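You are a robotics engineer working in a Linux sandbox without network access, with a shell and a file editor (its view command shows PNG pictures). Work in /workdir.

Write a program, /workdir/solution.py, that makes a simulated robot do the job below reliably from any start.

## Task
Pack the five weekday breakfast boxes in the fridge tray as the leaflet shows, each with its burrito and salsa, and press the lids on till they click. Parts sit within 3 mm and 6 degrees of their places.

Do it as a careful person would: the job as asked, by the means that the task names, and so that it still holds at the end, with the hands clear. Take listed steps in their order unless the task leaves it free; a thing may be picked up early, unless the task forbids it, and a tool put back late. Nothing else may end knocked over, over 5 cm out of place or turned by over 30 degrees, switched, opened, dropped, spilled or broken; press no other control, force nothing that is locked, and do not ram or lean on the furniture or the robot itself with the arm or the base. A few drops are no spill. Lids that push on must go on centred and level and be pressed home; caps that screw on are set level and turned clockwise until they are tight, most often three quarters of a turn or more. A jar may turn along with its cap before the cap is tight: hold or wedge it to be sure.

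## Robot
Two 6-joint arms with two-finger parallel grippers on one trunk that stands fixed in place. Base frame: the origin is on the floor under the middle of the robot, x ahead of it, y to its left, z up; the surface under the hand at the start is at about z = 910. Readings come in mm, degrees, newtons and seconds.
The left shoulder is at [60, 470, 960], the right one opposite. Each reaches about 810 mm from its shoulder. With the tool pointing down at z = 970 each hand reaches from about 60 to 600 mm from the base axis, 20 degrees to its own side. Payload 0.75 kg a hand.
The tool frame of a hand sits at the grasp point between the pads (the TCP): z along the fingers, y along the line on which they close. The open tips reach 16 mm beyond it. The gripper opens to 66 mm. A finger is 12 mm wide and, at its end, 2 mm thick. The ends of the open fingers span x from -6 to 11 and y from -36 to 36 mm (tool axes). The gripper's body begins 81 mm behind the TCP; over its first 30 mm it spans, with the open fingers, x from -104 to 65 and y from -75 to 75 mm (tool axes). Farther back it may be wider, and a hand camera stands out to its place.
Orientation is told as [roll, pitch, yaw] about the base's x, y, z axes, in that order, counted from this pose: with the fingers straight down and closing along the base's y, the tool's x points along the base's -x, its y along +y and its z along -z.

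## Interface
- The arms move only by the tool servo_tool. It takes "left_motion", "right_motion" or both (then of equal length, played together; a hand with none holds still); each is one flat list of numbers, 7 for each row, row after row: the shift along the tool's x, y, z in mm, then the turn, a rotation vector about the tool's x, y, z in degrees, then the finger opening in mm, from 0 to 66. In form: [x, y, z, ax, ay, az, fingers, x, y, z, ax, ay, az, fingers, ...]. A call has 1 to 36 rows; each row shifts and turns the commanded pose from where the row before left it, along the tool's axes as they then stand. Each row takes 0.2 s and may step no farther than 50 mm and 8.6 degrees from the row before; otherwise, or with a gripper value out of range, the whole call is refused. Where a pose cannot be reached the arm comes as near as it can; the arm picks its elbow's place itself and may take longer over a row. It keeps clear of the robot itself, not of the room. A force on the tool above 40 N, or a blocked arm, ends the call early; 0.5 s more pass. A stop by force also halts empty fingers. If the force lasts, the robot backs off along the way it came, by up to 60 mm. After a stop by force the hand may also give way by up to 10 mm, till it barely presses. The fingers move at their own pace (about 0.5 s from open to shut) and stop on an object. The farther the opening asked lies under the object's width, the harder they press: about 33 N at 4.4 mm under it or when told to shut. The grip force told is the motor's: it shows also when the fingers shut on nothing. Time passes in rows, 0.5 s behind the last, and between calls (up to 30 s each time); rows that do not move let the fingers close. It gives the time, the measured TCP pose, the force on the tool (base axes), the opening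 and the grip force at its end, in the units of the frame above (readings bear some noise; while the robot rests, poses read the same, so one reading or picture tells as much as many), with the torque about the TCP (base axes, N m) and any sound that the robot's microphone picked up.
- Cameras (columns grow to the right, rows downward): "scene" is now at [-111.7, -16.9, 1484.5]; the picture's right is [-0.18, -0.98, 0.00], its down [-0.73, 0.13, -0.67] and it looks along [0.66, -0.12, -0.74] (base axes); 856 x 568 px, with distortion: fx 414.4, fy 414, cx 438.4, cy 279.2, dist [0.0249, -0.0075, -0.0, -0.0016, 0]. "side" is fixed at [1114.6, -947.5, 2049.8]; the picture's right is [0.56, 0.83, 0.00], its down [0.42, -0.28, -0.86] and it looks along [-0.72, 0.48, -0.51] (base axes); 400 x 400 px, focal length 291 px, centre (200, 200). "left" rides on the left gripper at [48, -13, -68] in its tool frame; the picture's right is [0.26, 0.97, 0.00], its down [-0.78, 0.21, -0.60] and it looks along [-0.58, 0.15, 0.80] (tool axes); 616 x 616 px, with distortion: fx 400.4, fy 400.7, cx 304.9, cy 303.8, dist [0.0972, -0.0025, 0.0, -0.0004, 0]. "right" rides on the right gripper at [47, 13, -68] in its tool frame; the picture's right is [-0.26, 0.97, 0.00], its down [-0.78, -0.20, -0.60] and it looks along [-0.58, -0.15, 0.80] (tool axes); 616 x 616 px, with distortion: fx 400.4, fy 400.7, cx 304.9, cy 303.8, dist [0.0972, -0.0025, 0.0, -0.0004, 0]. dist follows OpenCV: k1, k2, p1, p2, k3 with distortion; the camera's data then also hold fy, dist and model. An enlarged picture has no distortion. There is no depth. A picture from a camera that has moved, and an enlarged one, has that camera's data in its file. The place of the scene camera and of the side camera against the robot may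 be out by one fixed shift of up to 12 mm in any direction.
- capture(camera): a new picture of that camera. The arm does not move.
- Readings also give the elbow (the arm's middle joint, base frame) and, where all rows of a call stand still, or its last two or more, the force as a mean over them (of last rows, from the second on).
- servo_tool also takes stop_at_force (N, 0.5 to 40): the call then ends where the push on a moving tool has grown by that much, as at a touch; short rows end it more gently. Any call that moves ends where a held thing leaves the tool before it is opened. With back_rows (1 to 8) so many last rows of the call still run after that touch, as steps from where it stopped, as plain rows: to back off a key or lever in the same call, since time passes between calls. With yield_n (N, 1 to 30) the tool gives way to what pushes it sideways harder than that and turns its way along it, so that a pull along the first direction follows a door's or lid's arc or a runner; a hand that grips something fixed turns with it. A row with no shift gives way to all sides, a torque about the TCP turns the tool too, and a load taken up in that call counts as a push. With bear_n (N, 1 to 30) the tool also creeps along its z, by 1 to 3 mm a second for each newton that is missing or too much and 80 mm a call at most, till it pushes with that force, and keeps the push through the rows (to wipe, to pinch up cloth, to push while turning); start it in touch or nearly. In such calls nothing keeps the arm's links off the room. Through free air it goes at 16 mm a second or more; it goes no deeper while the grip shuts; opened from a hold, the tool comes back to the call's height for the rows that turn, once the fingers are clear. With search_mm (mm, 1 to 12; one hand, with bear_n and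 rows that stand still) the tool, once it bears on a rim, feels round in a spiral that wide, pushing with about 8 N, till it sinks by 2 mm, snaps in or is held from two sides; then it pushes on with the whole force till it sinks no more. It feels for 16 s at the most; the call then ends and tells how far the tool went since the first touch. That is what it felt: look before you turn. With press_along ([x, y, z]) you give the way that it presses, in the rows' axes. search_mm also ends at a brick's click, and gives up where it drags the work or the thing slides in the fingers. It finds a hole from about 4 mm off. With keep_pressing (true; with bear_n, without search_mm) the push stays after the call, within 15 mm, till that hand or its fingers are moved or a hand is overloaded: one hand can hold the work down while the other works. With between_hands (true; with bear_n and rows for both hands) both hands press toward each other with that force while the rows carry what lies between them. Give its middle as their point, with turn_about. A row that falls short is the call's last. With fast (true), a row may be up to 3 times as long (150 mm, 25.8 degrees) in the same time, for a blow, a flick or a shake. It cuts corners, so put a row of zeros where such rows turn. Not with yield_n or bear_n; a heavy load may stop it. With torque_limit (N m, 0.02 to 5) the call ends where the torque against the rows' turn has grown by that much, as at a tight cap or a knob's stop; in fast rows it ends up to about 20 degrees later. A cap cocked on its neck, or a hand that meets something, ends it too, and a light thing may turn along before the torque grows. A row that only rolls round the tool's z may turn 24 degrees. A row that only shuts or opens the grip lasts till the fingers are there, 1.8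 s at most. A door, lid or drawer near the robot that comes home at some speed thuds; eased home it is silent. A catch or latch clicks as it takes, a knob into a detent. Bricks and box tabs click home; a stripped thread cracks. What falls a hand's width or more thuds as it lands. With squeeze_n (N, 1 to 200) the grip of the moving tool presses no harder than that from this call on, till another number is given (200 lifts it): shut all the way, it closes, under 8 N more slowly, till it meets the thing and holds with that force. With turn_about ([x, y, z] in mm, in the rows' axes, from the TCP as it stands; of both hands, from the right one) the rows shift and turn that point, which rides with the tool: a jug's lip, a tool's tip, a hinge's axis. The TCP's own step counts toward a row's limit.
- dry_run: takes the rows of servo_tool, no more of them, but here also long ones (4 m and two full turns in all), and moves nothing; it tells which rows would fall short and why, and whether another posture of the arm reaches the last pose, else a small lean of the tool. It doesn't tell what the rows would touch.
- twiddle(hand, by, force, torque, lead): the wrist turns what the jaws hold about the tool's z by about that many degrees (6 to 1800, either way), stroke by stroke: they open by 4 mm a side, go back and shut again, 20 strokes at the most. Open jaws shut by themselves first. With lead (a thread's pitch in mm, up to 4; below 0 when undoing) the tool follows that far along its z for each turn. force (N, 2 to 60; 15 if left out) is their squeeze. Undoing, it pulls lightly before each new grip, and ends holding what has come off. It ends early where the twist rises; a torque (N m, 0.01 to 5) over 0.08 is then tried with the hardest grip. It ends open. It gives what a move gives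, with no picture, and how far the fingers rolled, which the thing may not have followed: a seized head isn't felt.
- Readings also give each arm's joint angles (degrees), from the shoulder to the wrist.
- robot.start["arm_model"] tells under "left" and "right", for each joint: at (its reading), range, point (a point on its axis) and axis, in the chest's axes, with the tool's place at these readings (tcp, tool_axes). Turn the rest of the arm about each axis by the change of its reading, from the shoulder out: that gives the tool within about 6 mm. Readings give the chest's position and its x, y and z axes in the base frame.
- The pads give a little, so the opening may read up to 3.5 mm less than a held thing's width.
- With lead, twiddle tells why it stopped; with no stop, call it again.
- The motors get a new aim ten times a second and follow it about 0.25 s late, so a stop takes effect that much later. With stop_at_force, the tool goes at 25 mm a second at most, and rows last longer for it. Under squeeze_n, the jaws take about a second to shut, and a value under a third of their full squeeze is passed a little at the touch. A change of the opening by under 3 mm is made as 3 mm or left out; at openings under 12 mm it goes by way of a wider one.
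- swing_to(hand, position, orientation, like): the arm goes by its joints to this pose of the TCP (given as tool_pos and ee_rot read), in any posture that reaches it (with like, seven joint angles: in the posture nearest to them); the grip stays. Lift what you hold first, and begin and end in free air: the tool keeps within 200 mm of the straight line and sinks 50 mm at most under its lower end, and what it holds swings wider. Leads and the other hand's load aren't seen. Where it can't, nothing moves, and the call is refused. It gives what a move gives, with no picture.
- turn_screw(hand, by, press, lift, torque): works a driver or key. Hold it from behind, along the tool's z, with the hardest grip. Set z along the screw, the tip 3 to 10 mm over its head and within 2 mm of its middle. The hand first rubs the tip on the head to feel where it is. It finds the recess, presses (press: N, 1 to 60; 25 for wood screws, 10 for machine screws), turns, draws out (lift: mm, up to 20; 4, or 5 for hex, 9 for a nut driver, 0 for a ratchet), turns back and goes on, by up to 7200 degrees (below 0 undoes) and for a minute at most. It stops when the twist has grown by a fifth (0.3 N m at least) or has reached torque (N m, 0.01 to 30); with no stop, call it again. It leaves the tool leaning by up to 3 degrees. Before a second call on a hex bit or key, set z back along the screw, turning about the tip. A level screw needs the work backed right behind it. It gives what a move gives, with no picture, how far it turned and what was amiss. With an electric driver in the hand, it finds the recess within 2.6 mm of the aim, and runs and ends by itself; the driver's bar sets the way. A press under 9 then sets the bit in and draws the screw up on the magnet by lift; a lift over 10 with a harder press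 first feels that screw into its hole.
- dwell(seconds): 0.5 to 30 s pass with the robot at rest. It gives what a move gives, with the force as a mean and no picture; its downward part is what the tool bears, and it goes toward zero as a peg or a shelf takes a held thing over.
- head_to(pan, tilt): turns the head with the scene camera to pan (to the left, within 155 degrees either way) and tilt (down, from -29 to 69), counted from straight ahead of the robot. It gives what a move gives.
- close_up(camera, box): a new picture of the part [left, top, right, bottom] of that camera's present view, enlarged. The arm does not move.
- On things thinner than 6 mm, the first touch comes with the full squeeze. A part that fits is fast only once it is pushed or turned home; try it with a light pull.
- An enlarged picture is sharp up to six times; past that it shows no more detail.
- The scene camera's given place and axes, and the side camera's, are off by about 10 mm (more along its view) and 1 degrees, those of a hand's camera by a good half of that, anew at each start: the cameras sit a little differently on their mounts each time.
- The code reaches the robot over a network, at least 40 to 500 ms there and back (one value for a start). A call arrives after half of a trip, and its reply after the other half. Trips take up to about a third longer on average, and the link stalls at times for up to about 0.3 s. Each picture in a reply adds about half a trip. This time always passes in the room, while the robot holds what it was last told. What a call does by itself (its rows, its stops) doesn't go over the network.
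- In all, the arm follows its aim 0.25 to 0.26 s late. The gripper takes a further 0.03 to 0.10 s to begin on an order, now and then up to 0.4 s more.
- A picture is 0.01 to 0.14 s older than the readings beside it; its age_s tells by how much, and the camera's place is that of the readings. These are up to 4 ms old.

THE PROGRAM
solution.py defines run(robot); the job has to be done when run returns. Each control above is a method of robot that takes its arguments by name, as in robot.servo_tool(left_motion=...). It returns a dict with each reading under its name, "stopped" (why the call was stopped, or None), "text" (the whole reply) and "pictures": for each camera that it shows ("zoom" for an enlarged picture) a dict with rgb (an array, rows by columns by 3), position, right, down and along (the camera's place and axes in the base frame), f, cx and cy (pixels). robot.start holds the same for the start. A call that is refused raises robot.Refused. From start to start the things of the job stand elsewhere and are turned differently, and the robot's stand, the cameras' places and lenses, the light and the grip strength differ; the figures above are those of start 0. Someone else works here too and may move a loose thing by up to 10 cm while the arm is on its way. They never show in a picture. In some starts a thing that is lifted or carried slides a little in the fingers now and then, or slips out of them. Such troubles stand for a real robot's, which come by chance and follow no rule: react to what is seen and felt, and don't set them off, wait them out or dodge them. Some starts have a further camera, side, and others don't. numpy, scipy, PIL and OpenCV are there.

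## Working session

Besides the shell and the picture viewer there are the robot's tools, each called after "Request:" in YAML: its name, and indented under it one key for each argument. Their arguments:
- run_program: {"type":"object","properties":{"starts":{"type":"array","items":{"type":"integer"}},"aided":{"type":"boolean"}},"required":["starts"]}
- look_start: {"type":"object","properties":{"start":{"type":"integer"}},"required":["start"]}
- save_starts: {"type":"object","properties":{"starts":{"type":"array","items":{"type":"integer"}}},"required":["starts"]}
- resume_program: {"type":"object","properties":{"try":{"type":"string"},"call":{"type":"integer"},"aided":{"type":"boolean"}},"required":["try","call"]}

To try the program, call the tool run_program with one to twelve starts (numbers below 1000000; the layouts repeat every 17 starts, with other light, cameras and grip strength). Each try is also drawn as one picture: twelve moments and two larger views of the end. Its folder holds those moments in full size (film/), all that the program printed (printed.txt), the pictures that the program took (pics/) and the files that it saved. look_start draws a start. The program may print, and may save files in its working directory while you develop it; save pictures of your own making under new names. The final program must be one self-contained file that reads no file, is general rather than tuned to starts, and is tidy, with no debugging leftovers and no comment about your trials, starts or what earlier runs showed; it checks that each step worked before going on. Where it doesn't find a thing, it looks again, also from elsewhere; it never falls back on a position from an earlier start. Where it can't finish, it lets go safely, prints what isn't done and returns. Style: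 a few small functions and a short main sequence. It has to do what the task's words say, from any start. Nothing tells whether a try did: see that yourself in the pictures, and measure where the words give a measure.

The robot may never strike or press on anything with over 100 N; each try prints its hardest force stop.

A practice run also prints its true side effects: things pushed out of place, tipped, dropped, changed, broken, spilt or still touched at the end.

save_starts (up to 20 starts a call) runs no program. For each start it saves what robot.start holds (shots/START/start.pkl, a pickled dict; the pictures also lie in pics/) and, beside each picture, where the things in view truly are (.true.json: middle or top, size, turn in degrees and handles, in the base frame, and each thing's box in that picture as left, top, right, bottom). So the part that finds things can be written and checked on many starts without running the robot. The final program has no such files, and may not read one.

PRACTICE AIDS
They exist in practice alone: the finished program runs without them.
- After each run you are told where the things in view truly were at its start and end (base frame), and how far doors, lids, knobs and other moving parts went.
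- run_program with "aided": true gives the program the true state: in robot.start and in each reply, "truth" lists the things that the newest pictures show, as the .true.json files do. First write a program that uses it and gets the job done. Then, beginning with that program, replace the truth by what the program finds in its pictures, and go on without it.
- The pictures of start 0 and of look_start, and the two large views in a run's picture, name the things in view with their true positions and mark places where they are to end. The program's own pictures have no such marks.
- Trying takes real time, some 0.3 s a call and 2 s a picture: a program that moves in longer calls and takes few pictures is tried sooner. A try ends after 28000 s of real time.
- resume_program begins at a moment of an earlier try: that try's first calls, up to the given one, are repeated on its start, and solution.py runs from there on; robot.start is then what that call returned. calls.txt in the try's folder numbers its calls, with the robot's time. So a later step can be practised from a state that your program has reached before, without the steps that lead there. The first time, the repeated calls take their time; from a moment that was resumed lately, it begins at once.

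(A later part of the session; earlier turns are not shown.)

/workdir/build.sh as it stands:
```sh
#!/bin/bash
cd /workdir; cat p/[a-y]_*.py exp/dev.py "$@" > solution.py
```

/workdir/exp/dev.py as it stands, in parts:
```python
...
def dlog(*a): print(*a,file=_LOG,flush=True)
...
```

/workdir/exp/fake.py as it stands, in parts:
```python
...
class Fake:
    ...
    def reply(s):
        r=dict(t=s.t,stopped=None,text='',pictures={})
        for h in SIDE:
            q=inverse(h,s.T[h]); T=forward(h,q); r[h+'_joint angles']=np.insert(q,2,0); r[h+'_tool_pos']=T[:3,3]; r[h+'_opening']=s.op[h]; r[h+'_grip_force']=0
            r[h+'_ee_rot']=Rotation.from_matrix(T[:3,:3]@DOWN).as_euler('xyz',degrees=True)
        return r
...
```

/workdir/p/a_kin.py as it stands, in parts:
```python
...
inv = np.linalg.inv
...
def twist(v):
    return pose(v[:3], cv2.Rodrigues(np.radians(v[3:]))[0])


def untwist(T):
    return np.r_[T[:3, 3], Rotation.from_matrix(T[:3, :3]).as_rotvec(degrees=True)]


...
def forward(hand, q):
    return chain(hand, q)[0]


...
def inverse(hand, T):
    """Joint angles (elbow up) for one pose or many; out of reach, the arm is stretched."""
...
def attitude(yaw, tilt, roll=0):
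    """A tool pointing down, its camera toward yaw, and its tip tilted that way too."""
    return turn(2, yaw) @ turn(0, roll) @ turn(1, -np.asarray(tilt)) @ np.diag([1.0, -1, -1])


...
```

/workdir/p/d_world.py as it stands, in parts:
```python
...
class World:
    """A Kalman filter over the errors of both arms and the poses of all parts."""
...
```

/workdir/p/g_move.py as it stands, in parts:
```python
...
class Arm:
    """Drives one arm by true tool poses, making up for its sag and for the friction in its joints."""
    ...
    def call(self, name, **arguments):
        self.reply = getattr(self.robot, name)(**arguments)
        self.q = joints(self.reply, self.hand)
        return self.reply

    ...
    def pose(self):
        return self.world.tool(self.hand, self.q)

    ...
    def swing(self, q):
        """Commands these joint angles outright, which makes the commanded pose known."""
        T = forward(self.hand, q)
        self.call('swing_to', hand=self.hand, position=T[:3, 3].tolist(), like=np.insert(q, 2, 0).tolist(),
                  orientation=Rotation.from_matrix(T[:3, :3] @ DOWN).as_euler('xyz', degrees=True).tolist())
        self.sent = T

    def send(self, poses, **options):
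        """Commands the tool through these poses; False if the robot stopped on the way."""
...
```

```bash
cd /workdir; cut -c1-190 runs/013_start17/log.txt | grep -v '!'
```

```text
target 0 d=562 [  59.41   41.19   55.28  -34.01   42.33 -133.8 ] arrive [-1.02  1.62  2.78  0.44  0.32  0.01]
      s [ 0.91 -1.8  -0.  ] 2.3 [ 0.07  0.05 -0.03  0.17 -0.33 -0.15]
        step [ 0.   -0.    0.   -0.46  0.44  0.  ]
      s [-0.91  1.02 -0.  ] 1.5 [ 0.06  0.08 -0.07 -0.74  0.31  0.15]
        step [ 0.   -0.    0.    0.51 -0.18  0.  ]
      s [ 0.36 -0.56 -0.  ] 0.7 [ 0.05  0.03 -0.03 -0.05 -0.05  0.1 ]
   stroke [-1.12  0.64  3.06  0.25  0.26  0.16] [ 0.03  2.81  0.2   0.06 -0.13  0.04] calls 3
   again  [-1.93  0.1  -2.55  0.1  -0.35  0.08] [0.05 3.1  0.4  0.25 0.01 0.03]
   up     [-2.11 -1.12  1.09  0.18 -0.12  0.36] [ 0.   -0.4   0.8   0.2  -0.11  0.26] [ 0.    0.1   0.01  0.32  0.24  0.05 -0.02  0.13  0.   -0.19 -0.16  0.  ]
target 1 d=560 [  57.78   40.47   56.08  -47.62   63.86 -104.71] arrive [-2.18 -0.95  0.78  0.12 -0.12 -0.21]
      s [ 2.15  0.89 -0.  ] 2.4 [ 0.09 -0.53  0.87  0.05 -0.19 -0.01]
        step [ 0.    0.   -0.98 -0.35  0.41  0.  ]
      s [-0.3  -0.17 -0.  ] 0.7 [ 0.09  0.53 -0.94 -0.05  0.83 -0.11]
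   stroke [-0.19  0.11  0.53 -0.38  0.15  0.15] [ 0.04  4.1   0.41 -0.16 -0.24  0.27] calls 2
   up     [-0.4  -0.35 -2.4  -0.57 -0.04 -0.  ] [ 0.03  1.02  0.63 -0.14 -0.25  0.33] [-0.03  0.2   0.33  0.1   0.24  0.05 -0.02  0.21 -0.12 -0.19 -0.42  0.  ]
target 2 d=597 [  44.32   47.99   31.43  -16.91   87.87 -127.38] arrive [ 1.73 -1.19 -1.83 -0.04  0.01 -0.18]
      s [-1.63  1.29 -0.  ] 2.2 [-0.21 -0.15  0.31  0.02 -0.36 -0.27]
        step [ 0.   -0.    0.    0.56  0.1   0.  ]
      s [-0.95 -0.05 -0.  ] 1.0 [-0.2  -0.08  0.12  0.39 -0.32 -0.27]
        step [ 0.   -0.    0.    0.16  0.2   0.  ]
      s [-0.37 -0.93 -0.  ] 1.2 [-0.2  -0.01 -0.08  0.7  -0.22 -0.21]
        step [ 0.   -0.    0.   -0.13  0.23  0.  ]
      s [-0.16 -0.53 -0.  ] 0.9 [-0.22  0.17 -0.45  0.72  0.17 -0.38]
   stroke [ 0.81  1.23 -0.96  0.53 -0.39  0.  ] [ 0.02  3.41 -0.03 -0.04 -0.23  0.11] calls 4
   up     [ 1.43  0.72  2.42  0.52 -0.17  0.21] [-0.    0.3  -1.03 -0.2   0.38  0.09] [ 0.03  0.11  0.23 -0.02  0.24  0.13 -0.02  0.16 -0.12 -0.17 -0.31  0.  ]
target 3 d=497 [  51.16   21.25   81.1   -19.65   50.37 -142.11] arrive [-0.8   0.88  0.95  0.1   0.08 -0.31]
      s [ 0.76 -0.95 -0.  ] 1.5 [ 0.12  0.03 -0.05 -0.01  0.03 -0.23]
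        step [ 0.    0.    0.   -0.38  0.11  0.42]
      s [-0.48  0.12 -0.  ] 0.6 [ 0.05  0.08 -0.08 -0.33  0.08  0.31]
   stroke [ 0.26  0.09 -1.35 -0.34  0.04  0.04] [ 0.08  3.86  0.03 -0.16 -0.01  0.2 ] calls 2
   again  [ 0.48  0.36  1.81 -0.29  0.29  0.01] [ 0.1   3.66 -0.17 -0.22  0.15  0.12]
   up     [ 0.21  1.9   0.21 -0.49  0.12 -0.08] [ 0.31  0.46 -0.57 -0.42  0.45  0.33] [ 0.03  0.1   0.23 -0.06  0.23  0.19 -0.06  0.12 -0.1  -0.17 -0.27 -0.09]
target 4 d=597 [  59.03   48.52   30.81  -15.27   83.91 -137.73] arrive [-0.41  0.97  0.94 -0.02  0.01 -0.06]
      s [ 0.38 -1.03 -0.  ] 1.1 [ 0.1   0.58 -1.12 -0.04  0.63 -0.12]
        step [ 0.    0.    0.   -0.23  0.17  0.  ]
      s [-1.38 -0.16 -0.  ] 1.5 [ 0.09  0.97 -1.79 -0.55  1.03 -0.14]
        step [ 0.   -0.    1.69  0.29 -0.92  0.  ]
      s [ 0.13 -0.59 -0.  ] 0.8 [ 0.09  0.55 -1.06 -0.13  0.65 -0.32]
   stroke [-0.46  0.89 -0.51 -0.1   0.13 -0.43] [ 0.06  2.91  0.87 -0.08 -0.62  0.04] calls 3
   up     [ 0.02  0.23  5.43  0.3   0.62 -0.16] [-0.01 -1.04  1.2  -0.08 -0.92  0.15] [ 0.03  0.22  0.35  0.16 -0.09  0.19 -0.09  0.11  0.22 -0.26 -0.58 -0.06]
target 5 d=598 [  37.84   48.88   30.38   -9.71   79.18 -155.58] arrive [ 0.25  0.05 -6.54 -0.05 -0.22 -0.18]
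      s [ 0.09  0.22 -0.  ] 0.5 [-0.03 -0.83  1.67  0.01 -1.19  0.03]
   stroke [-0.34  0.46 -4.17  0.03 -0.09 -0.1 ] [ 0.06  3.14 -0.38  0.02  0.25  0.06] calls 1
   again  [-0.2   0.28 -4.33  0.05  0.1  -0.1 ] [ 0.06  2.78  0.4  -0.06 -0.34  0.14]
   up     [-0.07  0.67  1.93  0.27  0.7   0.19] [ 0.09 -0.82  0.2  -0.1  -0.34  0.37] [ 0.04  0.23  0.23  0.16  0.03  0.18 -0.09  0.07  0.22 -0.26 -0.58 -0.06]
target 6 d=379 [ 27.07  -0.04 113.92 -44.33  57.14 -91.33] arrive [ 0.11  0.69 -1.97  0.2  -0.24 -0.11]
      s [ 0.11 -0.57 -0.  ] 0.8 [-0.07 -0.22  0.2   0.17 -0.44 -0.09]
        step [ 0.    0.    0.   -0.18  0.11  0.  ]
      s [-0.1  -0.39 -0.  ] 0.6 [-0.06 -0.17  0.18  0.06 -0.4   0.03]
   stroke [ 0.22  1.62 -2.08  0.38 -0.22 -0.01] [ 0.09  5.01  0.02  0.08 -0.17  0.08] calls 2
   again  [ 0.6   3.27 -1.81  0.67 -0.09  0.13] [ 0.3   5.    0.05 -0.09 -0.35  0.48]
   up     [0.79 2.95 0.32 0.94 0.15 0.56] [ 0.29 -0.29  0.13 -0.3  -0.46  0.89] [ 0.06 -0.01  0.23  0.06  0.03  0.18 -0.09 -0.01  0.16 -0.26 -0.4  -0.03]
target 7 d=580 [  44.71   40.5    45.18   -9.58   75.85 -152.1 ] arrive [ 0.5   0.66  0.36  0.19  0.2  -0.14]
      s [-0.52 -0.67 -0.  ] 1.0 [-0.02 -0.01  0.07  0.09 -0.3  -0.18]
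        step [ 0.   -0.    0.    0.    0.24  0.  ]
      s [-0.75 -0.9   0.  ] 1.4 [-0.02  0.05 -0.03  0.09 -0.3  -0.18]
        step [ 0.   -0.    0.    0.    0.33  0.  ]
      s [-0.55 -0.65 -0.  ] 1.0 [-0.03 -0.01  0.07  0.09 -0.3  -0.18]
        step [ 0.   -0.    0.    0.    0.24  0.  ]
      s [ 0.62  0.56 -0.  ] 0.9 [-0.01  0.05 -0.15  0.07  0.36 -0.18]
   stroke [-0.42 -1.04  0.96 -0.18 -0.15 -0.17] [ 0.01  3.39  0.02 -0.15  0.03 -0.01] calls 4
   up     [ 0.36 -1.2   0.31 -0.45 -0.21 -0.09] [ 0.02  0.42 -0.51 -0.36  0.38  0.1 ] [ 0.06 -0.09  0.21  0.06  0.03  0.24 -0.08  0.03  0.16 -0.28 -0.18 -0.03]
target 8 d=595 [  46.08   47.37   33.46   -9.2    76.52 -157.55] arrive [ 1.3  -0.53  0.08 -0.12  0.04 -0.03]
      s [-1.3   0.53 -0.  ] 1.4 [-0.09  0.27 -0.51 -0.08  0.22 -0.13]
        step [ 0.   -0.    0.    0.36  0.15  0.  ]
      s [-0.41  0.16 -0.  ] 0.5 [-0.09  0.34 -0.71  0.19  0.48 -0.12]
   stroke [ 0.52 -0.03  0.27  0.09 -0.   -0.03] [ 0.02  2.94  0.4  -0.06 -0.36 -0.04] calls 2
   up     [ 0.14 -0.75  2.45  0.09  0.1  -0.01] [ 0.   -0.55  0.62 -0.09 -0.36 -0.04] [ 0.06  0.01  0.33  0.06  0.03  0.28 -0.05  0.01  0.16 -0.19 -0.33 -0.03]
target 9 d=523 [  47.93   30.61   71.92  -35.67   41.63 -128.24] arrive [-1.46  1.06 -0.31  0.13  0.06  0.05]
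      s [ 1.48 -1.04 -0.  ] 1.8 [ 0.17 -0.13  0.27 -0.18 -0.18  0.37]
        step [-0.19  0.    0.    0.   -0.15  0.  ]
      s [ 0.25 -0.42 -0.  ] 0.6 [ 0.05 -0.11  0.33 -0.38 -0.41  0.49]
   stroke [-0.3   0.79  2.01  0.22  0.38  0.18] [ 0.02  3.13 -0.13  0.1   0.07 -0.08] calls 2
   again  [ 0.12  1.19 -3.79 -0.05 -0.11 -0.08] [ 0.03  3.8  -0.39  0.16  0.26 -0.21]
   up     [ 0.9   1.99 -3.29  0.05 -0.04  0.02] [ 0.    0.7  -0.62  0.25  0.22 -0.24] [ 0.01 -0.07  0.33  0.12  0.15  0.28 -0.11 -0.27  0.07 -0.19 -0.33 -0.14]
target 10 d=602 [  49.75   56.64   24.7   -34.85   65.54 -129.94] arrive [-0.87  1.47  6.5   0.32  0.38  0.2 ]
      s [ 0.55 -1.86 -0.  ] 2.0 [ 0.14  0.74 -1.45  0.15  0.61 -0.41]
        step [ 0.   -0.    1.34 -0.69 -0.48  0.42]
      s [-0.12 -0.36 -0.  ] 0.6 [ 0.13  0.64 -1.15 -0.31  0.61 -0.17]
   stroke [-0.   -0.23 -1.41 -0.54  0.13 -0.29] [ 0.02  3.4   0.3  -0.19 -0.    0.05] calls 2
   again  [ 0.87  0.34  3.64 -0.38  0.62  0.07] [ 0.04  3.7  -1.   -0.24  0.39 -0.08]
   up     [ 1.83  0.57  6.49 -0.31  0.96  0.35] [ 0.02  1.5  -2.73 -0.21  0.95 -0.37] [ 0.01 -0.51  0.45 -0.07 -0.17  0.4  -0.15 -0.33  0.39 -0.23 -0.45  0.  ]
target 11 d=600 [  57.21   53.92   27.11  -35.99   78.27 -118.5 ] arrive [-0.68 -0.84  3.08  0.32  0.11  0.02]
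      s [ 0.54  0.63 -0.  ] 1.0 [-0.02 -0.8   1.54  0.01 -0.72  0.27]
        step [ 0.    0.   -1.25  0.    0.53  0.  ]
      s [-0.44 -0.06 -0.  ] 0.5 [-0.03  0.16 -0.31  0.03  0.08  0.12]
   stroke [-0.24 -0.09 -5.07  0.04 -0.09  0.09] [ 0.02  3.39  2.35 -0.11 -1.27  0.82] calls 2
   again  [-0.4  -0.4   4.76  0.84  0.54  0.79] [ 0.02  1.79  3.85 -0.3  -2.19  1.51]
   up     [ 1.37 -0.15 -2.3   0.84  0.32  0.31] [-0.17 -1.01  4.55 -0.17 -3.    1.43] [ 0.01 -0.03  0.77 -0.07 -0.17  0.4  -0.14 -0.21  0.27 -0.23 -0.55 -0.08]
target 12 d=502 [  13.05   20.1    79.4   -17.07   67.59 -125.56] arrive [-0.77  1.09 -3.48 -0.16  0.05  0.06]
      s [ 1.06 -1.03 -0.  ] 1.6 [ 0.23 -0.35  0.61 -0.29 -0.46  0.56]
        step [ 0.    0.    0.   -0.39 -0.17  0.  ]
      s [ 0.87  0.81 -0.  ] 1.4 [ 0.23 -0.46  0.93 -0.9  -0.76  0.78]
        step [ 0.    0.   -0.96  0.31  0.89 -0.54]
      s [ 1.81 -0.14 -0.  ] 1.8 [ 0.24 -0.33  0.59 -0.48 -0.16  0.46]
        step [ 0.    0.    0.   -0.22 -0.44  0.  ]
      s [-0.57  0.78 -0.  ] 1.3 [ 0.24 -0.23  0.62 -1.01 -0.74  0.8 ]
        step [ 0.   -0.    0.    0.29  0.11 -0.43]
      s [ 0.4  -0.18 -0.  ] 0.8 [ 0.24 -0.32  0.65 -0.64 -0.6   0.21]
   stroke [-0.8   0.17  2.3   0.21  0.75 -0.19] [-0.01  3.38  0.1   0.04 -0.04  0.08] calls 5
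   again  [-1.18  0.03  0.86  0.05  0.66 -0.06] [ 0.    3.48  0.2  -0.01 -0.04  0.3 ]
   up     [-1.41 -0.26  1.08  0.08  0.7   0.15] [-0.01 -0.59  0.28 -0.04 -0.09  0.5 ] [-0.06  0.01  0.45  0.36  0.04  0.23 -0.14  0.02  0.15 -0.3  -0.21 -0.08]
target 13 d=579 [  52.8    40.55   45.76  -22.04   85.69 -109.64] arrive [-0.08  0.21  0.15 -0.19 -0.09 -0.07]
      s [ 0.07 -0.22 -0.  ] 0.3 [ 0.01  0.33 -0.62  0.03  0.5  -0.17]
   stroke [ 0.52  0.74 -0.01 -0.21 -0.11  0.16] [-0.02  3.79 -0.49  0.01  0.2   0.13] calls 1
   up     [ 0.71  0.21  1.8  -0.06 -0.12  0.44] [-0.1   0.1  -0.49  0.1   0.22  0.27] [-0.06  0.06  0.57  0.35  0.04  0.23 -0.15 -0.15  0.15 -0.3  -0.33 -0.03]
```

```bash
cd /workdir; cat > exp/e5.py <<'E'
def run(robot):
    world=World(); arm=Arm(robot,world,'right'); h='right'
    def rep(tag):
        q=inverse(h,arm.sent); X=untwist(inv(arm.sent)@forward(h,arm.q)); dlog('%-4s'%tag,' '.join('%5.2f'%v for v in arm.q-q0),'|',' '.join('%5.2f'%v for v in arm.q-q),'|',' '.join('%5.2f'%v for v in X))
    def rows(r,tag):
        arm.call('servo_tool',right_motion=[float(v) for v in (*r,66)]); arm.sent=arm.sent@twist(np.array(r,float)); rep(tag)
    q0=inverse(h,pose((420,-300,1010),attitude(10,30))); arm.swing(q0)
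    for i in range(22): rows((0,0,0,0,0,.15),'rz')
    arm.swing(q0)
    for i in range(18): rows((0,0,0,0,.15,0),'ry')
    q0=np.array([57.21,48.92,27.11,-35.99,78.27,-118.5]); arm.swing(q0)
    for i in range(18): rows((*(arm.sent[2,:3]*-1),0,0,0),'tz')
    arm.swing(q0)
    for i in range(22): arm.send([forward(h,q0+[0,.1*(i+1),0,0,0,0])]); rep('sh')
E
./build.sh exp/e5.py
```

```text
(no output)
```

Request:
run_program:
  starts: [17]

```text
start 17: the program ran to its end; ended at 82 s after 84 calls; force stops 0; side effects: none; picture: runs/014_start17/film.png
truly, at the start (base frame, mm): fridge tray middle [546.0, -74.0, 918.0], turned -90.0 degrees; breakfast box middle [434.0, 292.0, 926.0], turned -178.0 degrees; red-taped burrito middle [359.0, 158.0, 931.0], turned -98.0 degrees; salsa cup middle [329.0, -268.0, 930.0], turned 153.0 degrees; breakfast box middle [620.0, 261.0, 926.0], turned 177.0 degrees; green-taped burrito middle [371.0, -130.0, 931.0], turned -91.0 degrees; salsa cup middle [367.0, -193.0, 930.0], turned -77.0 degrees; breakfast box middle [734.0, 276.0, 926.0], turned 9.0 degrees; red-taped burrito middle [352.0, 0.0, 931.0], turned -92.0 degrees; salsa cup middle [402.0, -268.0, 930.0], turned -170.0 degrees; breakfast box middle [337.0, 303.0, 926.0], turned 171.0 degrees; green-taped burrito middle [362.0, 75.0, 931.0], turned -95.0 degrees; salsa cup middle [286.0, -386.0, 930.0], turned 150.0 degrees; breakfast box middle [520.0, 285.0, 926.0], turned 179.0 degrees; red-taped burrito middle [364.0, -71.0, 931.0], turned -89.0 degrees; salsa cup middle [403.0, -345.0, 930.0], turned 102.0 degrees
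truly, at the end (base frame, mm): fridge tray middle [546.0, -74.0, 918.0], turned -90.0 degrees; breakfast box middle [434.0, 292.0, 926.0], turned -178.0 degrees; red-taped burrito middle [359.0, 158.0, 931.0], turned -98.0 degrees; salsa cup middle [329.0, -268.0, 930.0], turned 153.0 degrees; breakfast box middle [620.0, 261.0, 926.0], turned 177.0 degrees; green-taped burrito middle [371.0, -130.0, 931.0], turned -91.0 degrees; salsa cup middle [367.0, -193.0, 930.0], turned -77.0 degrees; breakfast box middle [734.0, 276.0, 926.0], turned 9.0 degrees; red-taped burrito middle [352.0, 0.0, 931.0], turned -92.0 degrees; salsa cup middle [402.0, -268.0, 930.0], turned -170.0 degrees; breakfast box middle [337.0, 303.0, 926.0], turned 171.0 degrees; green-taped burrito middle [362.0, 75.0, 931.0], turned -95.0 degrees; salsa cup middle [286.0, -386.0, 930.0], turned 150.0 degrees; breakfast box middle [520.0, 285.0, 926.0], turned 179.0 degrees; red-taped burrito middle [364.0, -71.0, 931.0], turned -89.0 degrees; salsa cup middle [403.0, -345.0, 930.0], turned 102.0 degrees
```

```bash
cd /workdir; cut -c1-190 runs/014_start17/log.txt | grep -v '!'
```

```text
rz    0.03  1.04  0.35  0.21 -0.08 -0.15 |  0.03  1.04  0.35  0.21 -0.08 -0.30 | -5.42 -0.54  7.85 -0.23 -1.30 -0.42
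rz    0.03  1.03  0.36 -0.14 -0.07  0.42 |  0.03  1.03  0.36 -0.14 -0.07  0.12 | -5.07  0.28  7.83 -0.46 -1.19 -0.24
rz    0.02  0.96  0.37 -0.13 -0.07  0.40 |  0.02  0.96  0.37 -0.13 -0.07 -0.05 | -4.91  0.41  7.44 -0.45 -1.13 -0.38
rz    0.06  0.96  0.36 -0.23 -0.06  0.62 |  0.06  0.96  0.36 -0.23 -0.06  0.02 | -4.85  0.39  7.36 -0.50 -1.10 -0.42
rz    0.06  0.96  0.35 -0.23 -0.06  0.61 |  0.06  0.96  0.35 -0.23 -0.06 -0.14 | -4.79  0.39  7.31 -0.49 -1.09 -0.57
rz    0.12  0.95  0.36 -0.26  0.03  1.25 |  0.12  0.95  0.36 -0.26  0.03  0.35 | -5.14  0.19  7.24 -0.53 -1.16 -0.16
rz    0.13  0.93  0.37 -0.30 -0.03  1.29 |  0.13  0.93  0.37 -0.30 -0.03  0.24 | -5.01  0.16  7.17 -0.53 -1.09 -0.31
rz    0.14  0.93  0.45 -0.30 -0.08  1.29 |  0.14  0.93  0.45 -0.30 -0.08  0.09 | -5.41  0.21  7.45 -0.53 -1.12 -0.48
rz    0.10  0.93  0.47 -0.22 -0.05  1.21 |  0.10  0.93  0.47 -0.22 -0.05 -0.14 | -5.66  0.34  7.54 -0.51 -1.19 -0.62
rz    0.09  0.85  0.46 -0.24 -0.04  1.64 |  0.09  0.85  0.46 -0.24 -0.04  0.14 | -5.36  0.48  6.97 -0.51 -1.10 -0.34
rz    0.09  0.85  0.46 -0.24 -0.04  1.64 |  0.09  0.85  0.46 -0.24 -0.04 -0.01 | -5.36  0.49  6.97 -0.51 -1.10 -0.49
rz    0.09  0.85  0.46 -0.24 -0.04  1.64 |  0.09  0.85  0.46 -0.24 -0.04 -0.16 | -5.36  0.50  6.97 -0.51 -1.10 -0.64
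rz    0.09  0.85  0.45 -0.24 -0.03  1.63 |  0.09  0.85  0.45 -0.24 -0.03 -0.32 | -5.33  0.52  6.93 -0.52 -1.10 -0.79
rz    0.09  0.84  0.46 -0.22 -0.10  1.89 |  0.09  0.84  0.46 -0.22 -0.10 -0.21 | -5.17  0.42  6.92 -0.48 -1.05 -0.67
rz    0.09  0.84  0.46 -0.22 -0.10  1.89 |  0.09  0.84  0.46 -0.22 -0.10 -0.36 | -5.17  0.43  6.92 -0.48 -1.05 -0.82
rz    0.04  0.84  0.45 -0.22 -0.08  2.51 |  0.04  0.84  0.45 -0.22 -0.08  0.11 | -5.06  0.80  6.94 -0.52 -1.05 -0.31
rz    0.09  0.83  0.46 -0.23 -0.08  2.51 |  0.09  0.83  0.46 -0.23 -0.08 -0.04 | -5.20  0.48  6.88 -0.50 -1.05 -0.50
rz    0.10  0.84  0.44 -0.23 -0.07  2.52 |  0.10  0.84  0.44 -0.23 -0.07 -0.18 | -5.12  0.45  6.85 -0.50 -1.05 -0.65
rz    0.15  0.83  0.47 -0.02  0.21  2.69 |  0.15  0.83  0.47 -0.02  0.21 -0.16 | -6.52  0.20  6.85 -0.49 -1.38 -0.54
rz    0.12  0.83  0.47  0.04  0.19  2.64 |  0.12  0.83  0.47  0.04  0.19 -0.36 | -6.50  0.26  6.88 -0.46 -1.39 -0.66
rz    0.12  0.77  0.45  0.17  0.24  2.81 |  0.12  0.77  0.45  0.17  0.24 -0.34 | -6.42  0.08  6.38 -0.39 -1.39 -0.54
rz    0.07  0.75  0.47  0.13  0.19  2.98 |  0.07  0.75  0.47  0.13  0.19 -0.32 | -6.27  0.44  6.41 -0.41 -1.34 -0.50
ry    0.04  0.77  0.37 -0.13  0.21  0.19 |  0.01  0.83  0.26 -0.00  0.39  0.07 | -5.34  0.71  6.18 -0.50 -1.36 -0.14
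ry    0.07  0.78  0.44 -0.38  0.08  0.36 |  0.01  0.91  0.20 -0.12  0.44  0.12 | -5.23  0.97  6.47 -0.61 -1.39 -0.17
ry    0.10  0.77  0.44 -0.33  0.08  0.40 |  0.01  0.96  0.08  0.05  0.62  0.03 | -5.31  0.68  6.36 -0.56 -1.54 -0.12
ry    0.11  0.77  0.44 -0.33  0.08  0.41 | -0.01  1.03 -0.04  0.18  0.80 -0.08 | -5.32  0.63  6.35 -0.56 -1.69 -0.12
ry    0.11  0.76  0.76 -0.77 -0.68  0.85 | -0.04  1.08  0.16 -0.12  0.22  0.23 | -4.75  0.84  7.41 -0.57 -1.31 -0.05
ry    0.12  0.75  0.77 -0.77 -0.69  0.91 | -0.06  1.13  0.06  0.00  0.39  0.16 | -4.81  0.82  7.40 -0.57 -1.46  0.00
ry    0.11  0.74  0.77 -0.77 -0.69  0.91 | -0.10  1.18 -0.06  0.14  0.57  0.03 | -4.78  0.84  7.32 -0.57 -1.60  0.00
ry    0.12  0.63  1.37 -0.94 -1.63  0.96 | -0.12  1.14  0.42  0.10 -0.20 -0.05 | -5.68  0.61  8.78 -0.37 -1.32 -0.16
ry    0.13  0.56  1.37 -0.95 -1.68  0.98 | -0.14  1.13  0.30  0.23 -0.06 -0.16 | -5.34  0.48  8.28 -0.33 -1.36 -0.14
ry    0.14  0.55  1.37 -0.95 -1.68  0.99 | -0.16  1.18  0.18  0.36  0.12 -0.29 | -5.34  0.46  8.21 -0.32 -1.50 -0.14
ry    0.14  0.55  1.44 -0.95 -1.67  0.98 | -0.19  1.24  0.13  0.50  0.30 -0.43 | -5.89  0.58  8.41 -0.35 -1.72 -0.16
ry    0.27  0.36  1.63 -1.40 -1.96  1.59 | -0.08  1.12  0.19  0.19  0.19  0.04 | -5.43  0.49  7.75 -0.42 -1.46  0.01
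ry    0.26  0.35  1.64 -1.36 -1.96  1.54 | -0.13  1.17  0.09  0.37  0.37 -0.14 | -5.54  0.50  7.71 -0.40 -1.62 -0.00
ry    0.27  0.34  1.71 -1.37 -1.97  1.55 | -0.15  1.22  0.03  0.50  0.54 -0.27 | -5.99  0.58  7.87 -0.41 -1.82 -0.01
ry    0.25  0.25  1.77 -1.62 -2.40  1.89 | -0.20  1.20 -0.02  0.39  0.29 -0.07 | -4.57  0.67  7.61 -0.37 -1.49  0.16
ry    0.35  0.13  2.05 -1.90 -2.48  2.19 | -0.13  1.14  0.14  0.25  0.38  0.09 | -5.79  0.87  7.67 -0.49 -1.62  0.14
ry    0.32  0.13  2.04 -1.82 -2.57  2.09 | -0.19  1.20  0.02  0.48  0.47 -0.15 | -5.54  0.77  7.67 -0.41 -1.71  0.13
ry    0.34  0.03  2.17 -1.97 -3.04  2.16 | -0.19  1.16  0.03  0.47  0.19 -0.22 | -4.63  0.36  7.49 -0.27 -1.43  0.06
tz   -0.13  0.53  0.74  0.63 -0.22 -0.17 | -0.13  0.69  0.23  0.67  0.06 -0.38 | -7.42  0.20  7.51 -0.43 -1.05 -0.68
tz   -0.13  0.63  0.64  0.63 -0.22 -0.18 | -0.13  0.94 -0.35  0.71  0.33 -0.58 | -6.96 -0.06  7.24 -0.43 -1.05 -0.68
tz   -0.12  0.43  1.24  0.52 -0.52  0.25 | -0.12  0.89 -0.23  0.65  0.30 -0.36 | -6.96  0.17  7.28 -0.49 -1.02 -0.51
tz   -0.12  0.53  1.34  0.48 -0.50  0.31 | -0.12  1.13 -0.59  0.65  0.58 -0.49 | -7.45  0.33  7.77 -0.65 -1.09 -0.57
tz   -0.11  0.37  2.34  0.50 -1.12  0.58 | -0.11  1.09 -0.03  0.71  0.21 -0.41 | -9.52  0.08  9.73 -0.64 -1.22 -0.78
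tz   -0.11  0.35  2.38  0.44 -1.14  0.61 | -0.11  1.20 -0.42  0.70  0.43 -0.57 | -8.69  0.10  9.02 -0.66 -1.18 -0.77
tz   -0.12  0.13  3.44  0.38 -1.62  1.04 | -0.12  1.10  0.21  0.68  0.20 -0.32 | -10.71  0.62 10.79 -0.82 -1.32 -0.83
tz   -0.11  0.03  4.24  0.29 -2.02  1.33 | -0.11  1.12  0.60  0.63  0.04 -0.21 | -12.38  0.95 12.44 -0.96 -1.41 -0.96
tz   -0.11 -0.05  4.94  0.22 -2.38  1.60 | -0.11  1.15  0.90  0.60 -0.09 -0.12 | -13.85  1.23 13.89 -1.08 -1.49 -1.06
tz   -0.11  0.07  4.78  0.23 -2.32  1.51 | -0.11  1.37  0.35  0.66  0.20 -0.38 | -13.29  0.98 13.45 -1.09 -1.50 -1.12
tz   -0.12 -0.06  4.94  0.23 -2.62  1.68 | -0.12  1.34  0.13  0.70  0.13 -0.39 | -11.95  0.40 12.44 -0.86 -1.38 -0.96
tz   -0.11 -0.17  5.74 -0.07 -3.09  2.13 | -0.11  1.33  0.55  0.44 -0.11 -0.11 | -12.92  0.81 13.95 -1.02 -1.25 -1.00
tz   -0.11 -0.17  6.14 -0.26 -3.28  2.33 | -0.11  1.42  0.59  0.29 -0.08 -0.08 | -13.38  1.22 14.82 -1.19 -1.20 -1.07
tz   -0.12 -0.27  6.34 -0.28 -3.40  2.43 | -0.12  1.40  0.43  0.32  0.01 -0.15 | -12.68  1.24 14.12 -1.15 -1.18 -1.03
tz   -0.11 -0.27  6.74 -0.32 -3.62  2.65 | -0.11  1.49  0.48  0.32  0.01 -0.09 | -13.59  1.33 14.95 -1.24 -1.24 -1.06
tz   -0.11 -0.37  7.81 -0.38 -4.15  2.91 | -0.11  1.47  1.20  0.31 -0.31  0.01 | -16.59  1.94 17.62 -1.42 -1.44 -1.36
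tz   -0.11 -0.45  8.14 -0.47 -4.37  3.03 | -0.11  1.46  1.20  0.26 -0.32 -0.03 | -16.47  1.98 17.52 -1.42 -1.40 -1.41
tz   -0.10 -0.47  8.24 -0.52 -4.52  3.25 | -0.10  1.52  0.96  0.26 -0.26  0.02 | -15.81  1.67 17.02 -1.35 -1.33 -1.26
sh   -0.11  0.46  1.12  0.00 -0.38  0.15 | -0.11  0.36  1.12  0.00 -0.38  0.15 | -6.70  1.35  8.30 -0.71 -0.54 -0.62
sh   -0.11  0.33  1.54  0.01 -0.72  0.35 | -0.11  0.13  1.54  0.01 -0.72  0.35 | -6.51  1.08  8.09 -0.53 -0.48 -0.52
sh   -0.09  0.30  1.56 -0.02 -0.64  0.43 | -0.09  0.00  1.56 -0.02 -0.64  0.43 | -5.89  1.27  6.98 -0.53 -0.44 -0.41
sh   -0.10  0.83  0.94  0.29 -0.21  0.15 | -0.10  0.43  0.94  0.29 -0.21  0.15 | -7.50  1.06  8.09 -0.65 -0.81 -0.50
sh   -0.11  0.88  0.84  0.34 -0.12  0.08 | -0.11  0.38  0.84  0.34 -0.12  0.08 | -6.90  1.13  7.28 -0.61 -0.82 -0.47
sh   -0.10  1.14  0.83  0.13 -0.18  0.11 | -0.10  0.54  0.83  0.13 -0.18  0.11 | -7.33  1.17  8.56 -0.74 -0.70 -0.57
sh   -0.10  1.13  0.94  0.11 -0.22  0.09 | -0.10  0.43  0.94  0.11 -0.22  0.09 | -7.00  1.25  8.07 -0.72 -0.66 -0.60
sh   -0.10  1.03  1.24  0.08 -0.32  0.35 | -0.10  0.23  1.24  0.08 -0.32  0.35 | -6.75  1.54  7.60 -0.71 -0.63 -0.41
sh   -0.10  1.03  1.24  0.04 -0.41  0.42 | -0.10  0.13  1.24  0.04 -0.41  0.42 | -5.74  1.36  6.77 -0.58 -0.51 -0.28
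sh   -0.10  1.03  1.24  0.03 -0.44  0.39 | -0.10  0.03  1.24  0.03 -0.44  0.39 | -4.96  1.28  5.92 -0.49 -0.44 -0.26
sh   -0.10  2.53 -0.96  0.03  0.78 -0.35 | -0.10  1.43 -0.96  0.03  0.78 -0.35 | -6.44  1.11  8.72 -1.05 -0.63 -0.54
sh   -0.10  2.43 -0.66  0.02  0.68 -0.35 | -0.10  1.23 -0.66  0.02  0.68 -0.35 | -6.27  1.31  8.23 -1.02 -0.62 -0.60
sh   -0.09  2.53 -0.79  0.01  0.77 -0.36 | -0.09  1.23 -0.79  0.01  0.77 -0.36 | -5.83  1.32  7.65 -1.02 -0.59 -0.55
sh   -0.08  2.43 -0.58  0.03  0.63 -0.28 | -0.08  1.03 -0.58  0.03  0.63 -0.28 | -5.22  1.26  6.81 -0.90 -0.54 -0.48
sh   -0.08  2.35 -0.28  0.03  0.34 -0.16 | -0.08  0.85 -0.28  0.03  0.34 -0.16 | -4.89  0.86  6.51 -0.71 -0.47 -0.42
sh   -0.04  2.43  0.31  0.10  0.04  0.10 | -0.04  0.83  0.31  0.10  0.04  0.10 | -7.63  0.53  8.55 -0.77 -0.67 -0.51
sh   -0.04  2.23  0.44  0.11 -0.12  0.15 | -0.04  0.53  0.44  0.11 -0.12  0.15 | -5.81  0.31  6.56 -0.51 -0.51 -0.35
sh   -0.03  2.20  1.04  0.11 -0.32  0.30 | -0.03  0.40  1.04  0.11 -0.32  0.30 | -7.55  0.61  7.80 -0.63 -0.65 -0.49
sh   -0.09  2.63  0.54  0.08 -0.15  0.01 | -0.09  0.73  0.54  0.08 -0.15  0.01 | -7.33  0.68  8.90 -0.72 -0.62 -0.64
sh   -0.11  2.72  0.54  0.09 -0.22 -0.07 | -0.11  0.72  0.54  0.09 -0.22 -0.07 | -7.01  0.62  8.92 -0.66 -0.59 -0.70
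sh   -0.11  2.67  0.65  0.09 -0.24  0.01 | -0.11  0.57  0.65  0.09 -0.24  0.01 | -6.40  0.79  8.08 -0.62 -0.55 -0.59
sh   -0.12  2.63  0.84  0.09 -0.42  0.04 | -0.12  0.43  0.84  0.09 -0.42  0.04 | -5.99  0.65  7.78 -0.50 -0.50 -0.58
```

```bash
cd /workdir; cat > exp/e5.py <<'E'
def run(robot):
    world=World(); arm=Arm(robot,world,'right'); h='right'
    def rep(tag):
        q=inverse(h,arm.sent); X=untwist(inv(arm.sent)@forward(h,arm.q)); dlog('%-4s %5.1f'%(tag,arm.reply['t']),' '.join('%5.2f'%v for v in arm.q-q0),'|',' '.join('%5.2f'%v for v in arm.q-q),'|',' '.join('%5.2f'%v for v in X))
    q0=np.array([57.21,48.92,27.11,-35.99,78.27,-118.5]); arm.swing(q0)
    for i in range(20): arm.swing(q0+[0,.1*(i+1),0,0,0,0]); rep('sh')
    for i in range(8): arm.swing(q0+[0,3*(i%2),0,0,0,0]); rep('sh3')
    for i in range(8): arm.send([forward(h,q0+[0,3*(i%2),0,0,0,0])]); rep('row3')
    q0=inverse(h,pose((420,-300,1010),attitude(10,30))); arm.swing(q0)
    for i in range(14): arm.swing(q0+[0,0,0,0,0,.15*(i+1)]); rep('q6')
    for i in range(14): arm.swing(q0+[0,0,0,0,.15*(i+1),2.1]); rep('q5')
E
./build.sh exp/e5.py
```

```text
(no output)
```

Request:
run_program:
  starts: [17]

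```text
start 17: the program ran to its end; ended at 65 s after 66 calls; force stops 0; side effects: none; picture: runs/015_start17/film.png
truly, at the start (base frame, mm): fridge tray middle [546.0, -74.0, 918.0], turned -90.0 degrees; breakfast box middle [434.0, 292.0, 926.0], turned -178.0 degrees; red-taped burrito middle [359.0, 158.0, 931.0], turned -98.0 degrees; salsa cup middle [329.0, -268.0, 930.0], turned 153.0 degrees; breakfast box middle [620.0, 261.0, 926.0], turned 177.0 degrees; green-taped burrito middle [371.0, -130.0, 931.0], turned -91.0 degrees; salsa cup middle [367.0, -193.0, 930.0], turned -77.0 degrees; breakfast box middle [734.0, 276.0, 926.0], turned 9.0 degrees; red-taped burrito middle [352.0, 0.0, 931.0], turned -92.0 degrees; salsa cup middle [402.0, -268.0, 930.0], turned -170.0 degrees; breakfast box middle [337.0, 303.0, 926.0], turned 171.0 degrees; green-taped burrito middle [362.0, 75.0, 931.0], turned -95.0 degrees; salsa cup middle [286.0, -386.0, 930.0], turned 150.0 degrees; breakfast box middle [520.0, 285.0, 926.0], turned 179.0 degrees; red-taped burrito middle [364.0, -71.0, 931.0], turned -89.0 degrees; salsa cup middle [403.0, -345.0, 930.0], turned 102.0 degrees
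truly, at the end (base frame, mm): fridge tray middle [546.0, -74.0, 918.0], turned -90.0 degrees; breakfast box middle [434.0, 292.0, 926.0], turned -178.0 degrees; red-taped burrito middle [359.0, 158.0, 931.0], turned -98.0 degrees; salsa cup middle [329.0, -268.0, 930.0], turned 153.0 degrees; breakfast box middle [620.0, 261.0, 926.0], turned 177.0 degrees; green-taped burrito middle [371.0, -130.0, 931.0], turned -91.0 degrees; salsa cup middle [367.0, -193.0, 930.0], turned -77.0 degrees; breakfast box middle [734.0, 276.0, 926.0], turned 9.0 degrees; red-taped burrito middle [352.0, 0.0, 931.0], turned -92.0 degrees; salsa cup middle [402.0, -268.0, 930.0], turned -170.0 degrees; breakfast box middle [337.0, 303.0, 926.0], turned 171.0 degrees; green-taped burrito middle [362.0, 75.0, 931.0], turned -95.0 degrees; salsa cup middle [286.0, -386.0, 930.0], turned 150.0 degrees; breakfast box middle [520.0, 285.0, 926.0], turned 179.0 degrees; red-taped burrito middle [364.0, -71.0, 931.0], turned -89.0 degrees; salsa cup middle [403.0, -345.0, 930.0], turned 102.0 degrees
```

```bash
cd /workdir; cut -c1-190 $(ls -d runs/* | tail -1)/log.txt | grep -v '!'
```

```text
sh     3.8  0.00  0.93  0.04  0.22  0.74  0.03 |  0.00  0.83  0.04  0.22  0.74  0.03 | -8.07  1.71  7.15 -1.12 -0.96 -0.43
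sh     4.7 -0.01  0.97  0.12  0.22  0.47 -0.02 | -0.01  0.77  0.12  0.22  0.47 -0.02 | -7.47  1.16  7.07 -0.90 -0.85 -0.47
sh     5.6  0.00  0.83  0.54  0.11 -0.01  0.24 |  0.00  0.53  0.54  0.11 -0.01  0.24 | -6.77  0.48  6.70 -0.64 -0.61 -0.36
sh     6.6  0.01  0.84  0.44  0.11  0.02  0.22 |  0.01  0.44  0.44  0.11  0.02  0.22 | -5.69  0.40  5.52 -0.54 -0.53 -0.27
sh     7.5 -0.00  1.19  0.14  0.10  0.08  0.18 | -0.00  0.69  0.14  0.10  0.08  0.18 | -6.09  0.12  6.47 -0.57 -0.53 -0.28
sh     8.5  0.01  1.70 -0.46  0.11  0.58 -0.21 |  0.01  1.10 -0.46  0.11  0.58 -0.21 | -7.12  0.46  7.40 -0.87 -0.69 -0.57
sh     9.4  0.01  1.70 -0.36  0.11  0.58 -0.20 |  0.01  1.00 -0.36  0.11  0.58 -0.20 | -6.82  0.65  6.90 -0.87 -0.68 -0.55
sh    10.3  0.00  1.55 -0.06  0.13  0.35 -0.02 |  0.00  0.75 -0.06  0.13  0.35 -0.02 | -6.16  0.51  6.12 -0.70 -0.62 -0.39
sh    11.2  0.01  1.56 -0.05  0.12  0.28 -0.00 |  0.01  0.66 -0.05  0.12  0.28 -0.00 | -5.43  0.32  5.37 -0.59 -0.54 -0.33
sh    12.1  0.01  1.52  0.14  0.12  0.08  0.20 |  0.01  0.52  0.14  0.12  0.08  0.20 | -5.02  0.03  4.96 -0.44 -0.46 -0.17
sh    13.0  0.01  2.03 -0.16  0.09  0.48 -0.05 |  0.01  0.93 -0.16  0.09  0.48 -0.05 | -7.09  0.70  7.14 -0.88 -0.68 -0.49
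sh    13.9  0.01  2.20 -0.36  0.14  0.58 -0.18 |  0.01  1.00 -0.36  0.14  0.58 -0.18 | -6.89  0.63  6.92 -0.86 -0.71 -0.53
sh    14.9  0.00  2.03 -0.06  0.14  0.40 -0.10 |  0.00  0.73 -0.06  0.14  0.40 -0.10 | -6.08  0.67  5.92 -0.73 -0.64 -0.46
sh    15.8  0.01  1.93  0.34  0.08  0.08  0.15 |  0.01  0.53  0.34  0.08  0.08  0.15 | -5.94  0.40  5.82 -0.59 -0.54 -0.34
sh    16.7  0.01  2.03  0.34  0.09  0.03  0.23 |  0.01  0.53  0.34  0.09  0.03  0.23 | -5.87  0.22  5.82 -0.54 -0.51 -0.27
sh    17.7  0.01  3.03 -1.06  0.10  0.78 -0.35 |  0.01  1.43 -1.06  0.10  0.78 -0.35 | -6.89  0.05  7.70 -0.87 -0.64 -0.55
sh    18.6  0.01  2.83 -0.46  0.12  0.48 -0.14 |  0.01  1.13 -0.46  0.12  0.48 -0.14 | -7.20  0.11  7.62 -0.80 -0.67 -0.51
sh    19.5  0.01  2.63  0.54  0.10 -0.02  0.25 |  0.01  0.83  0.54  0.10 -0.02  0.25 | -8.95  0.36  9.20 -0.83 -0.75 -0.52
sh    20.4  0.02  3.07 -0.52  0.12  0.57 -0.08 |  0.02  1.17 -0.52  0.12  0.57 -0.08 | -7.38  0.23  7.64 -0.86 -0.69 -0.45
sh    21.4  0.02  2.96 -0.28  0.11  0.46 -0.05 |  0.02  0.96 -0.28  0.11  0.46 -0.05 | -6.79  0.33  6.82 -0.78 -0.64 -0.43
sh3   22.3 -0.01  2.73 -0.06  0.22  0.29  0.02 | -0.01  2.73 -0.06  0.22  0.29  0.02 | -20.76  0.08 22.76 -1.91 -1.64 -1.47
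sh3   23.3  0.07  3.26  0.33  0.22  0.21  0.10 |  0.07  0.26  0.33  0.22  0.21  0.10 | -4.92  0.24  3.16 -0.42 -0.58 -0.25
sh3   24.3 -0.00  3.23 -0.76  0.13  0.88 -0.53 | -0.00  3.23 -0.76  0.13  0.88 -0.53 | -21.72  0.81 24.06 -2.33 -1.75 -1.92
sh3   25.2  0.06  3.63 -0.16  0.11  0.29  0.04 |  0.06  0.63 -0.16  0.11  0.29  0.04 | -4.96 -0.17  4.35 -0.47 -0.46 -0.25
sh3   26.2 -0.01  2.73 -0.26  0.28  0.38 -0.06 | -0.01  2.73 -0.26  0.28  0.38 -0.06 | -20.05 -0.04 22.00 -1.83 -1.63 -1.41
sh3   27.2  0.06  4.33 -0.96  0.21  0.78 -0.45 |  0.06  1.33 -0.96  0.21  0.78 -0.45 | -7.32 -0.32  6.96 -0.79 -0.74 -0.67
sh3   28.2 -0.01  2.53  0.04  0.22  0.18 -0.06 | -0.01  2.53  0.04  0.22  0.18 -0.06 | -19.55 -0.06 21.53 -1.75 -1.54 -1.48
sh3   29.1  0.05  3.80 -0.26  0.13  0.38 -0.20 |  0.05  0.80 -0.26  0.13  0.38 -0.20 | -5.90 -0.10  5.40 -0.59 -0.56 -0.52
row3  30.2 -0.01  1.13  2.54  0.10 -0.79  0.75 | -0.01  1.13  2.54  0.10 -0.79  0.75 | -19.55  1.71 19.94 -1.67 -1.51 -1.32
row3  31.1  0.07  2.23  2.64  0.00 -0.77  0.82 |  0.07 -0.77  2.64  0.00 -0.77  0.82 | -6.48  1.72  3.94 -0.50 -0.56 -0.31
row3  32.0 -0.01  2.53  0.34  0.13  0.10  0.22 | -0.01  2.53  0.34  0.13  0.10  0.22 | -20.64  0.37 22.72 -1.92 -1.57 -1.40
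row3  33.0  0.06  4.14 -1.06  0.21  0.85 -0.27 |  0.06  1.14 -1.06  0.21  0.85 -0.27 | -5.54 -0.21  4.92 -0.66 -0.63 -0.31
row3  34.0 -0.00  2.33  0.04  0.24  0.23 -0.16 | -0.00  2.33  0.04  0.24  0.23 -0.16 | -18.28 -0.01 19.81 -1.64 -1.48 -1.47
row3  34.9  0.06  4.53 -1.37  0.34  0.64 -0.50 |  0.06  1.53 -1.37  0.34  0.64 -0.50 | -6.98 -1.70  6.96 -0.46 -0.68 -0.57
row3  36.0  0.00  2.73 -0.56  0.22  0.49 -0.27 |  0.00  2.73 -0.56  0.22  0.49 -0.27 | -18.66 -0.24 20.72 -1.75 -1.49 -1.48
row3  36.9  0.07  5.13 -3.06  0.38  1.68 -0.95 |  0.07  2.13 -3.06  0.38  1.68 -0.95 | -5.14 -1.41  5.01 -0.63 -0.68 -0.40
q6    40.5  0.20  1.17  0.07 -0.32  0.30  0.49 |  0.20  1.17  0.07 -0.32  0.30  0.34 | -4.66 -0.30  7.51 -0.62 -1.32 -0.27
q6    41.4  0.21  1.17  0.13 -0.34  0.31  0.52 |  0.21  1.17  0.13 -0.34  0.31  0.22 | -5.12 -0.25  7.68 -0.65 -1.38 -0.43
q6    42.3  0.23  1.15  0.15 -0.35  0.32  0.55 |  0.23  1.15  0.15 -0.35  0.32  0.10 | -5.20 -0.31  7.64 -0.66 -1.38 -0.58
q6    43.2  0.22  1.14  0.16 -0.32  0.30  0.79 |  0.22  1.14  0.16 -0.32  0.30  0.19 | -5.23 -0.27  7.61 -0.64 -1.37 -0.45
q6    44.1  0.22  1.14  0.16 -0.32  0.30  0.79 |  0.22  1.14  0.16 -0.32  0.30  0.04 | -5.23 -0.26  7.61 -0.64 -1.37 -0.60
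q6    45.1  0.22  1.13  0.17 -0.32  0.31  0.79 |  0.22  1.13  0.17 -0.32  0.31 -0.11 | -5.28 -0.20  7.60 -0.65 -1.38 -0.75
q6    46.0  0.23  1.07  0.17 -0.33  0.32  1.24 |  0.23  1.07  0.17 -0.33  0.32  0.19 | -5.17 -0.22  7.20 -0.65 -1.32 -0.47
q6    46.9  0.23  1.07  0.22 -0.33  0.32  1.24 |  0.23  1.07  0.22 -0.33  0.32  0.04 | -5.52 -0.11  7.38 -0.67 -1.37 -0.62
q6    47.9  0.23  1.06  0.24 -0.33  0.31  1.55 |  0.23  1.06  0.24 -0.33  0.31  0.20 | -5.60 -0.06  7.39 -0.67 -1.37 -0.45
q6    48.8  0.23  1.05  0.25 -0.28  0.24  1.56 |  0.23  1.05  0.25 -0.28  0.24  0.06 | -5.49 -0.28  7.37 -0.60 -1.32 -0.56
q6    49.7  0.22  1.05  0.25 -0.28  0.24  1.55 |  0.22  1.05  0.25 -0.28  0.24 -0.10 | -5.50 -0.21  7.37 -0.61 -1.33 -0.71
q6    50.6  0.22  1.06  0.26 -0.27  0.24  1.92 |  0.22  1.06  0.26 -0.27  0.24  0.12 | -5.56 -0.16  7.48 -0.62 -1.34 -0.49
q6    51.5  0.22  1.06  0.25 -0.27  0.24  1.92 |  0.22  1.06  0.25 -0.27  0.24 -0.03 | -5.53 -0.15  7.44 -0.62 -1.33 -0.64
q6    52.5  0.20  1.05  0.26 -0.23  0.23  2.19 |  0.20  1.05  0.26 -0.23  0.23  0.09 | -5.54 -0.13  7.44 -0.60 -1.33 -0.47
q5    53.4  0.10  1.05  0.27 -0.15  0.20  2.19 |  0.10  1.05  0.27 -0.15  0.05  0.09 | -4.99  0.08  7.56 -0.51 -1.22 -0.33
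q5    54.3  0.13  0.95  0.36 -0.19  0.23  2.28 |  0.13  0.95  0.36 -0.19 -0.07  0.18 | -4.94 -0.07  7.27 -0.46 -1.09 -0.30
q5    55.2  0.12  0.97  0.34 -0.18  0.44  2.26 |  0.12  0.97  0.34 -0.18 -0.01  0.16 | -5.03  0.01  7.29 -0.49 -1.14 -0.30
q5    56.1  0.12  0.97  0.34 -0.18  0.49  2.26 |  0.12  0.97  0.34 -0.18 -0.11  0.16 | -4.71 -0.17  7.29 -0.44 -1.06 -0.30
q5    57.1  0.12  0.95  0.35 -0.18  0.50  2.26 |  0.12  0.95  0.35 -0.18 -0.25  0.16 | -4.27 -0.39  7.23 -0.37 -0.93 -0.30
q5    58.0  0.11  0.93  0.37 -0.17  0.49  2.25 |  0.11  0.93  0.37 -0.17 -0.41  0.15 | -3.86 -0.59  7.22 -0.29 -0.79 -0.30
q5    58.9  0.11  0.95  0.36 -0.14  0.54  2.22 |  0.11  0.95  0.36 -0.14 -0.51  0.12 | -3.51 -0.84  7.26 -0.22 -0.71 -0.30
q5    59.8  0.13  0.94  0.36 -0.11  1.30  1.89 |  0.13  0.94  0.36 -0.11  0.10 -0.21 | -5.39 -0.00  7.15 -0.49 -1.25 -0.63
q5    60.7  0.06  0.95  0.34 -0.06  1.34  1.87 |  0.06  0.95  0.34 -0.06 -0.01 -0.23 | -4.84  0.13  7.18 -0.44 -1.16 -0.55
q5    61.7  0.06  0.90  0.34 -0.06  1.34  1.87 |  0.06  0.90  0.34 -0.06 -0.16 -0.23 | -4.23 -0.13  6.88 -0.35 -0.98 -0.54
q5    62.6  0.03  0.87  0.36 -0.22  1.52  2.20 |  0.03  0.87  0.36 -0.22 -0.13  0.10 | -4.17  0.51  6.87 -0.48 -0.95 -0.30
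q5    63.5  0.04  0.87  0.36 -0.34  1.61  2.41 |  0.04  0.87  0.36 -0.34 -0.19  0.31 | -3.85  0.58  6.86 -0.52 -0.85 -0.17
q5    64.4  0.04  0.86  0.37 -0.34  1.60  2.41 |  0.04  0.86  0.37 -0.34 -0.35  0.31 | -3.39  0.35  6.85 -0.45 -0.72 -0.17
q5    65.3  0.06  0.87  0.37 -0.35  2.31  2.35 |  0.06  0.87  0.37 -0.35  0.21  0.25 | -5.06  1.19  6.83 -0.73 -1.20 -0.27
```

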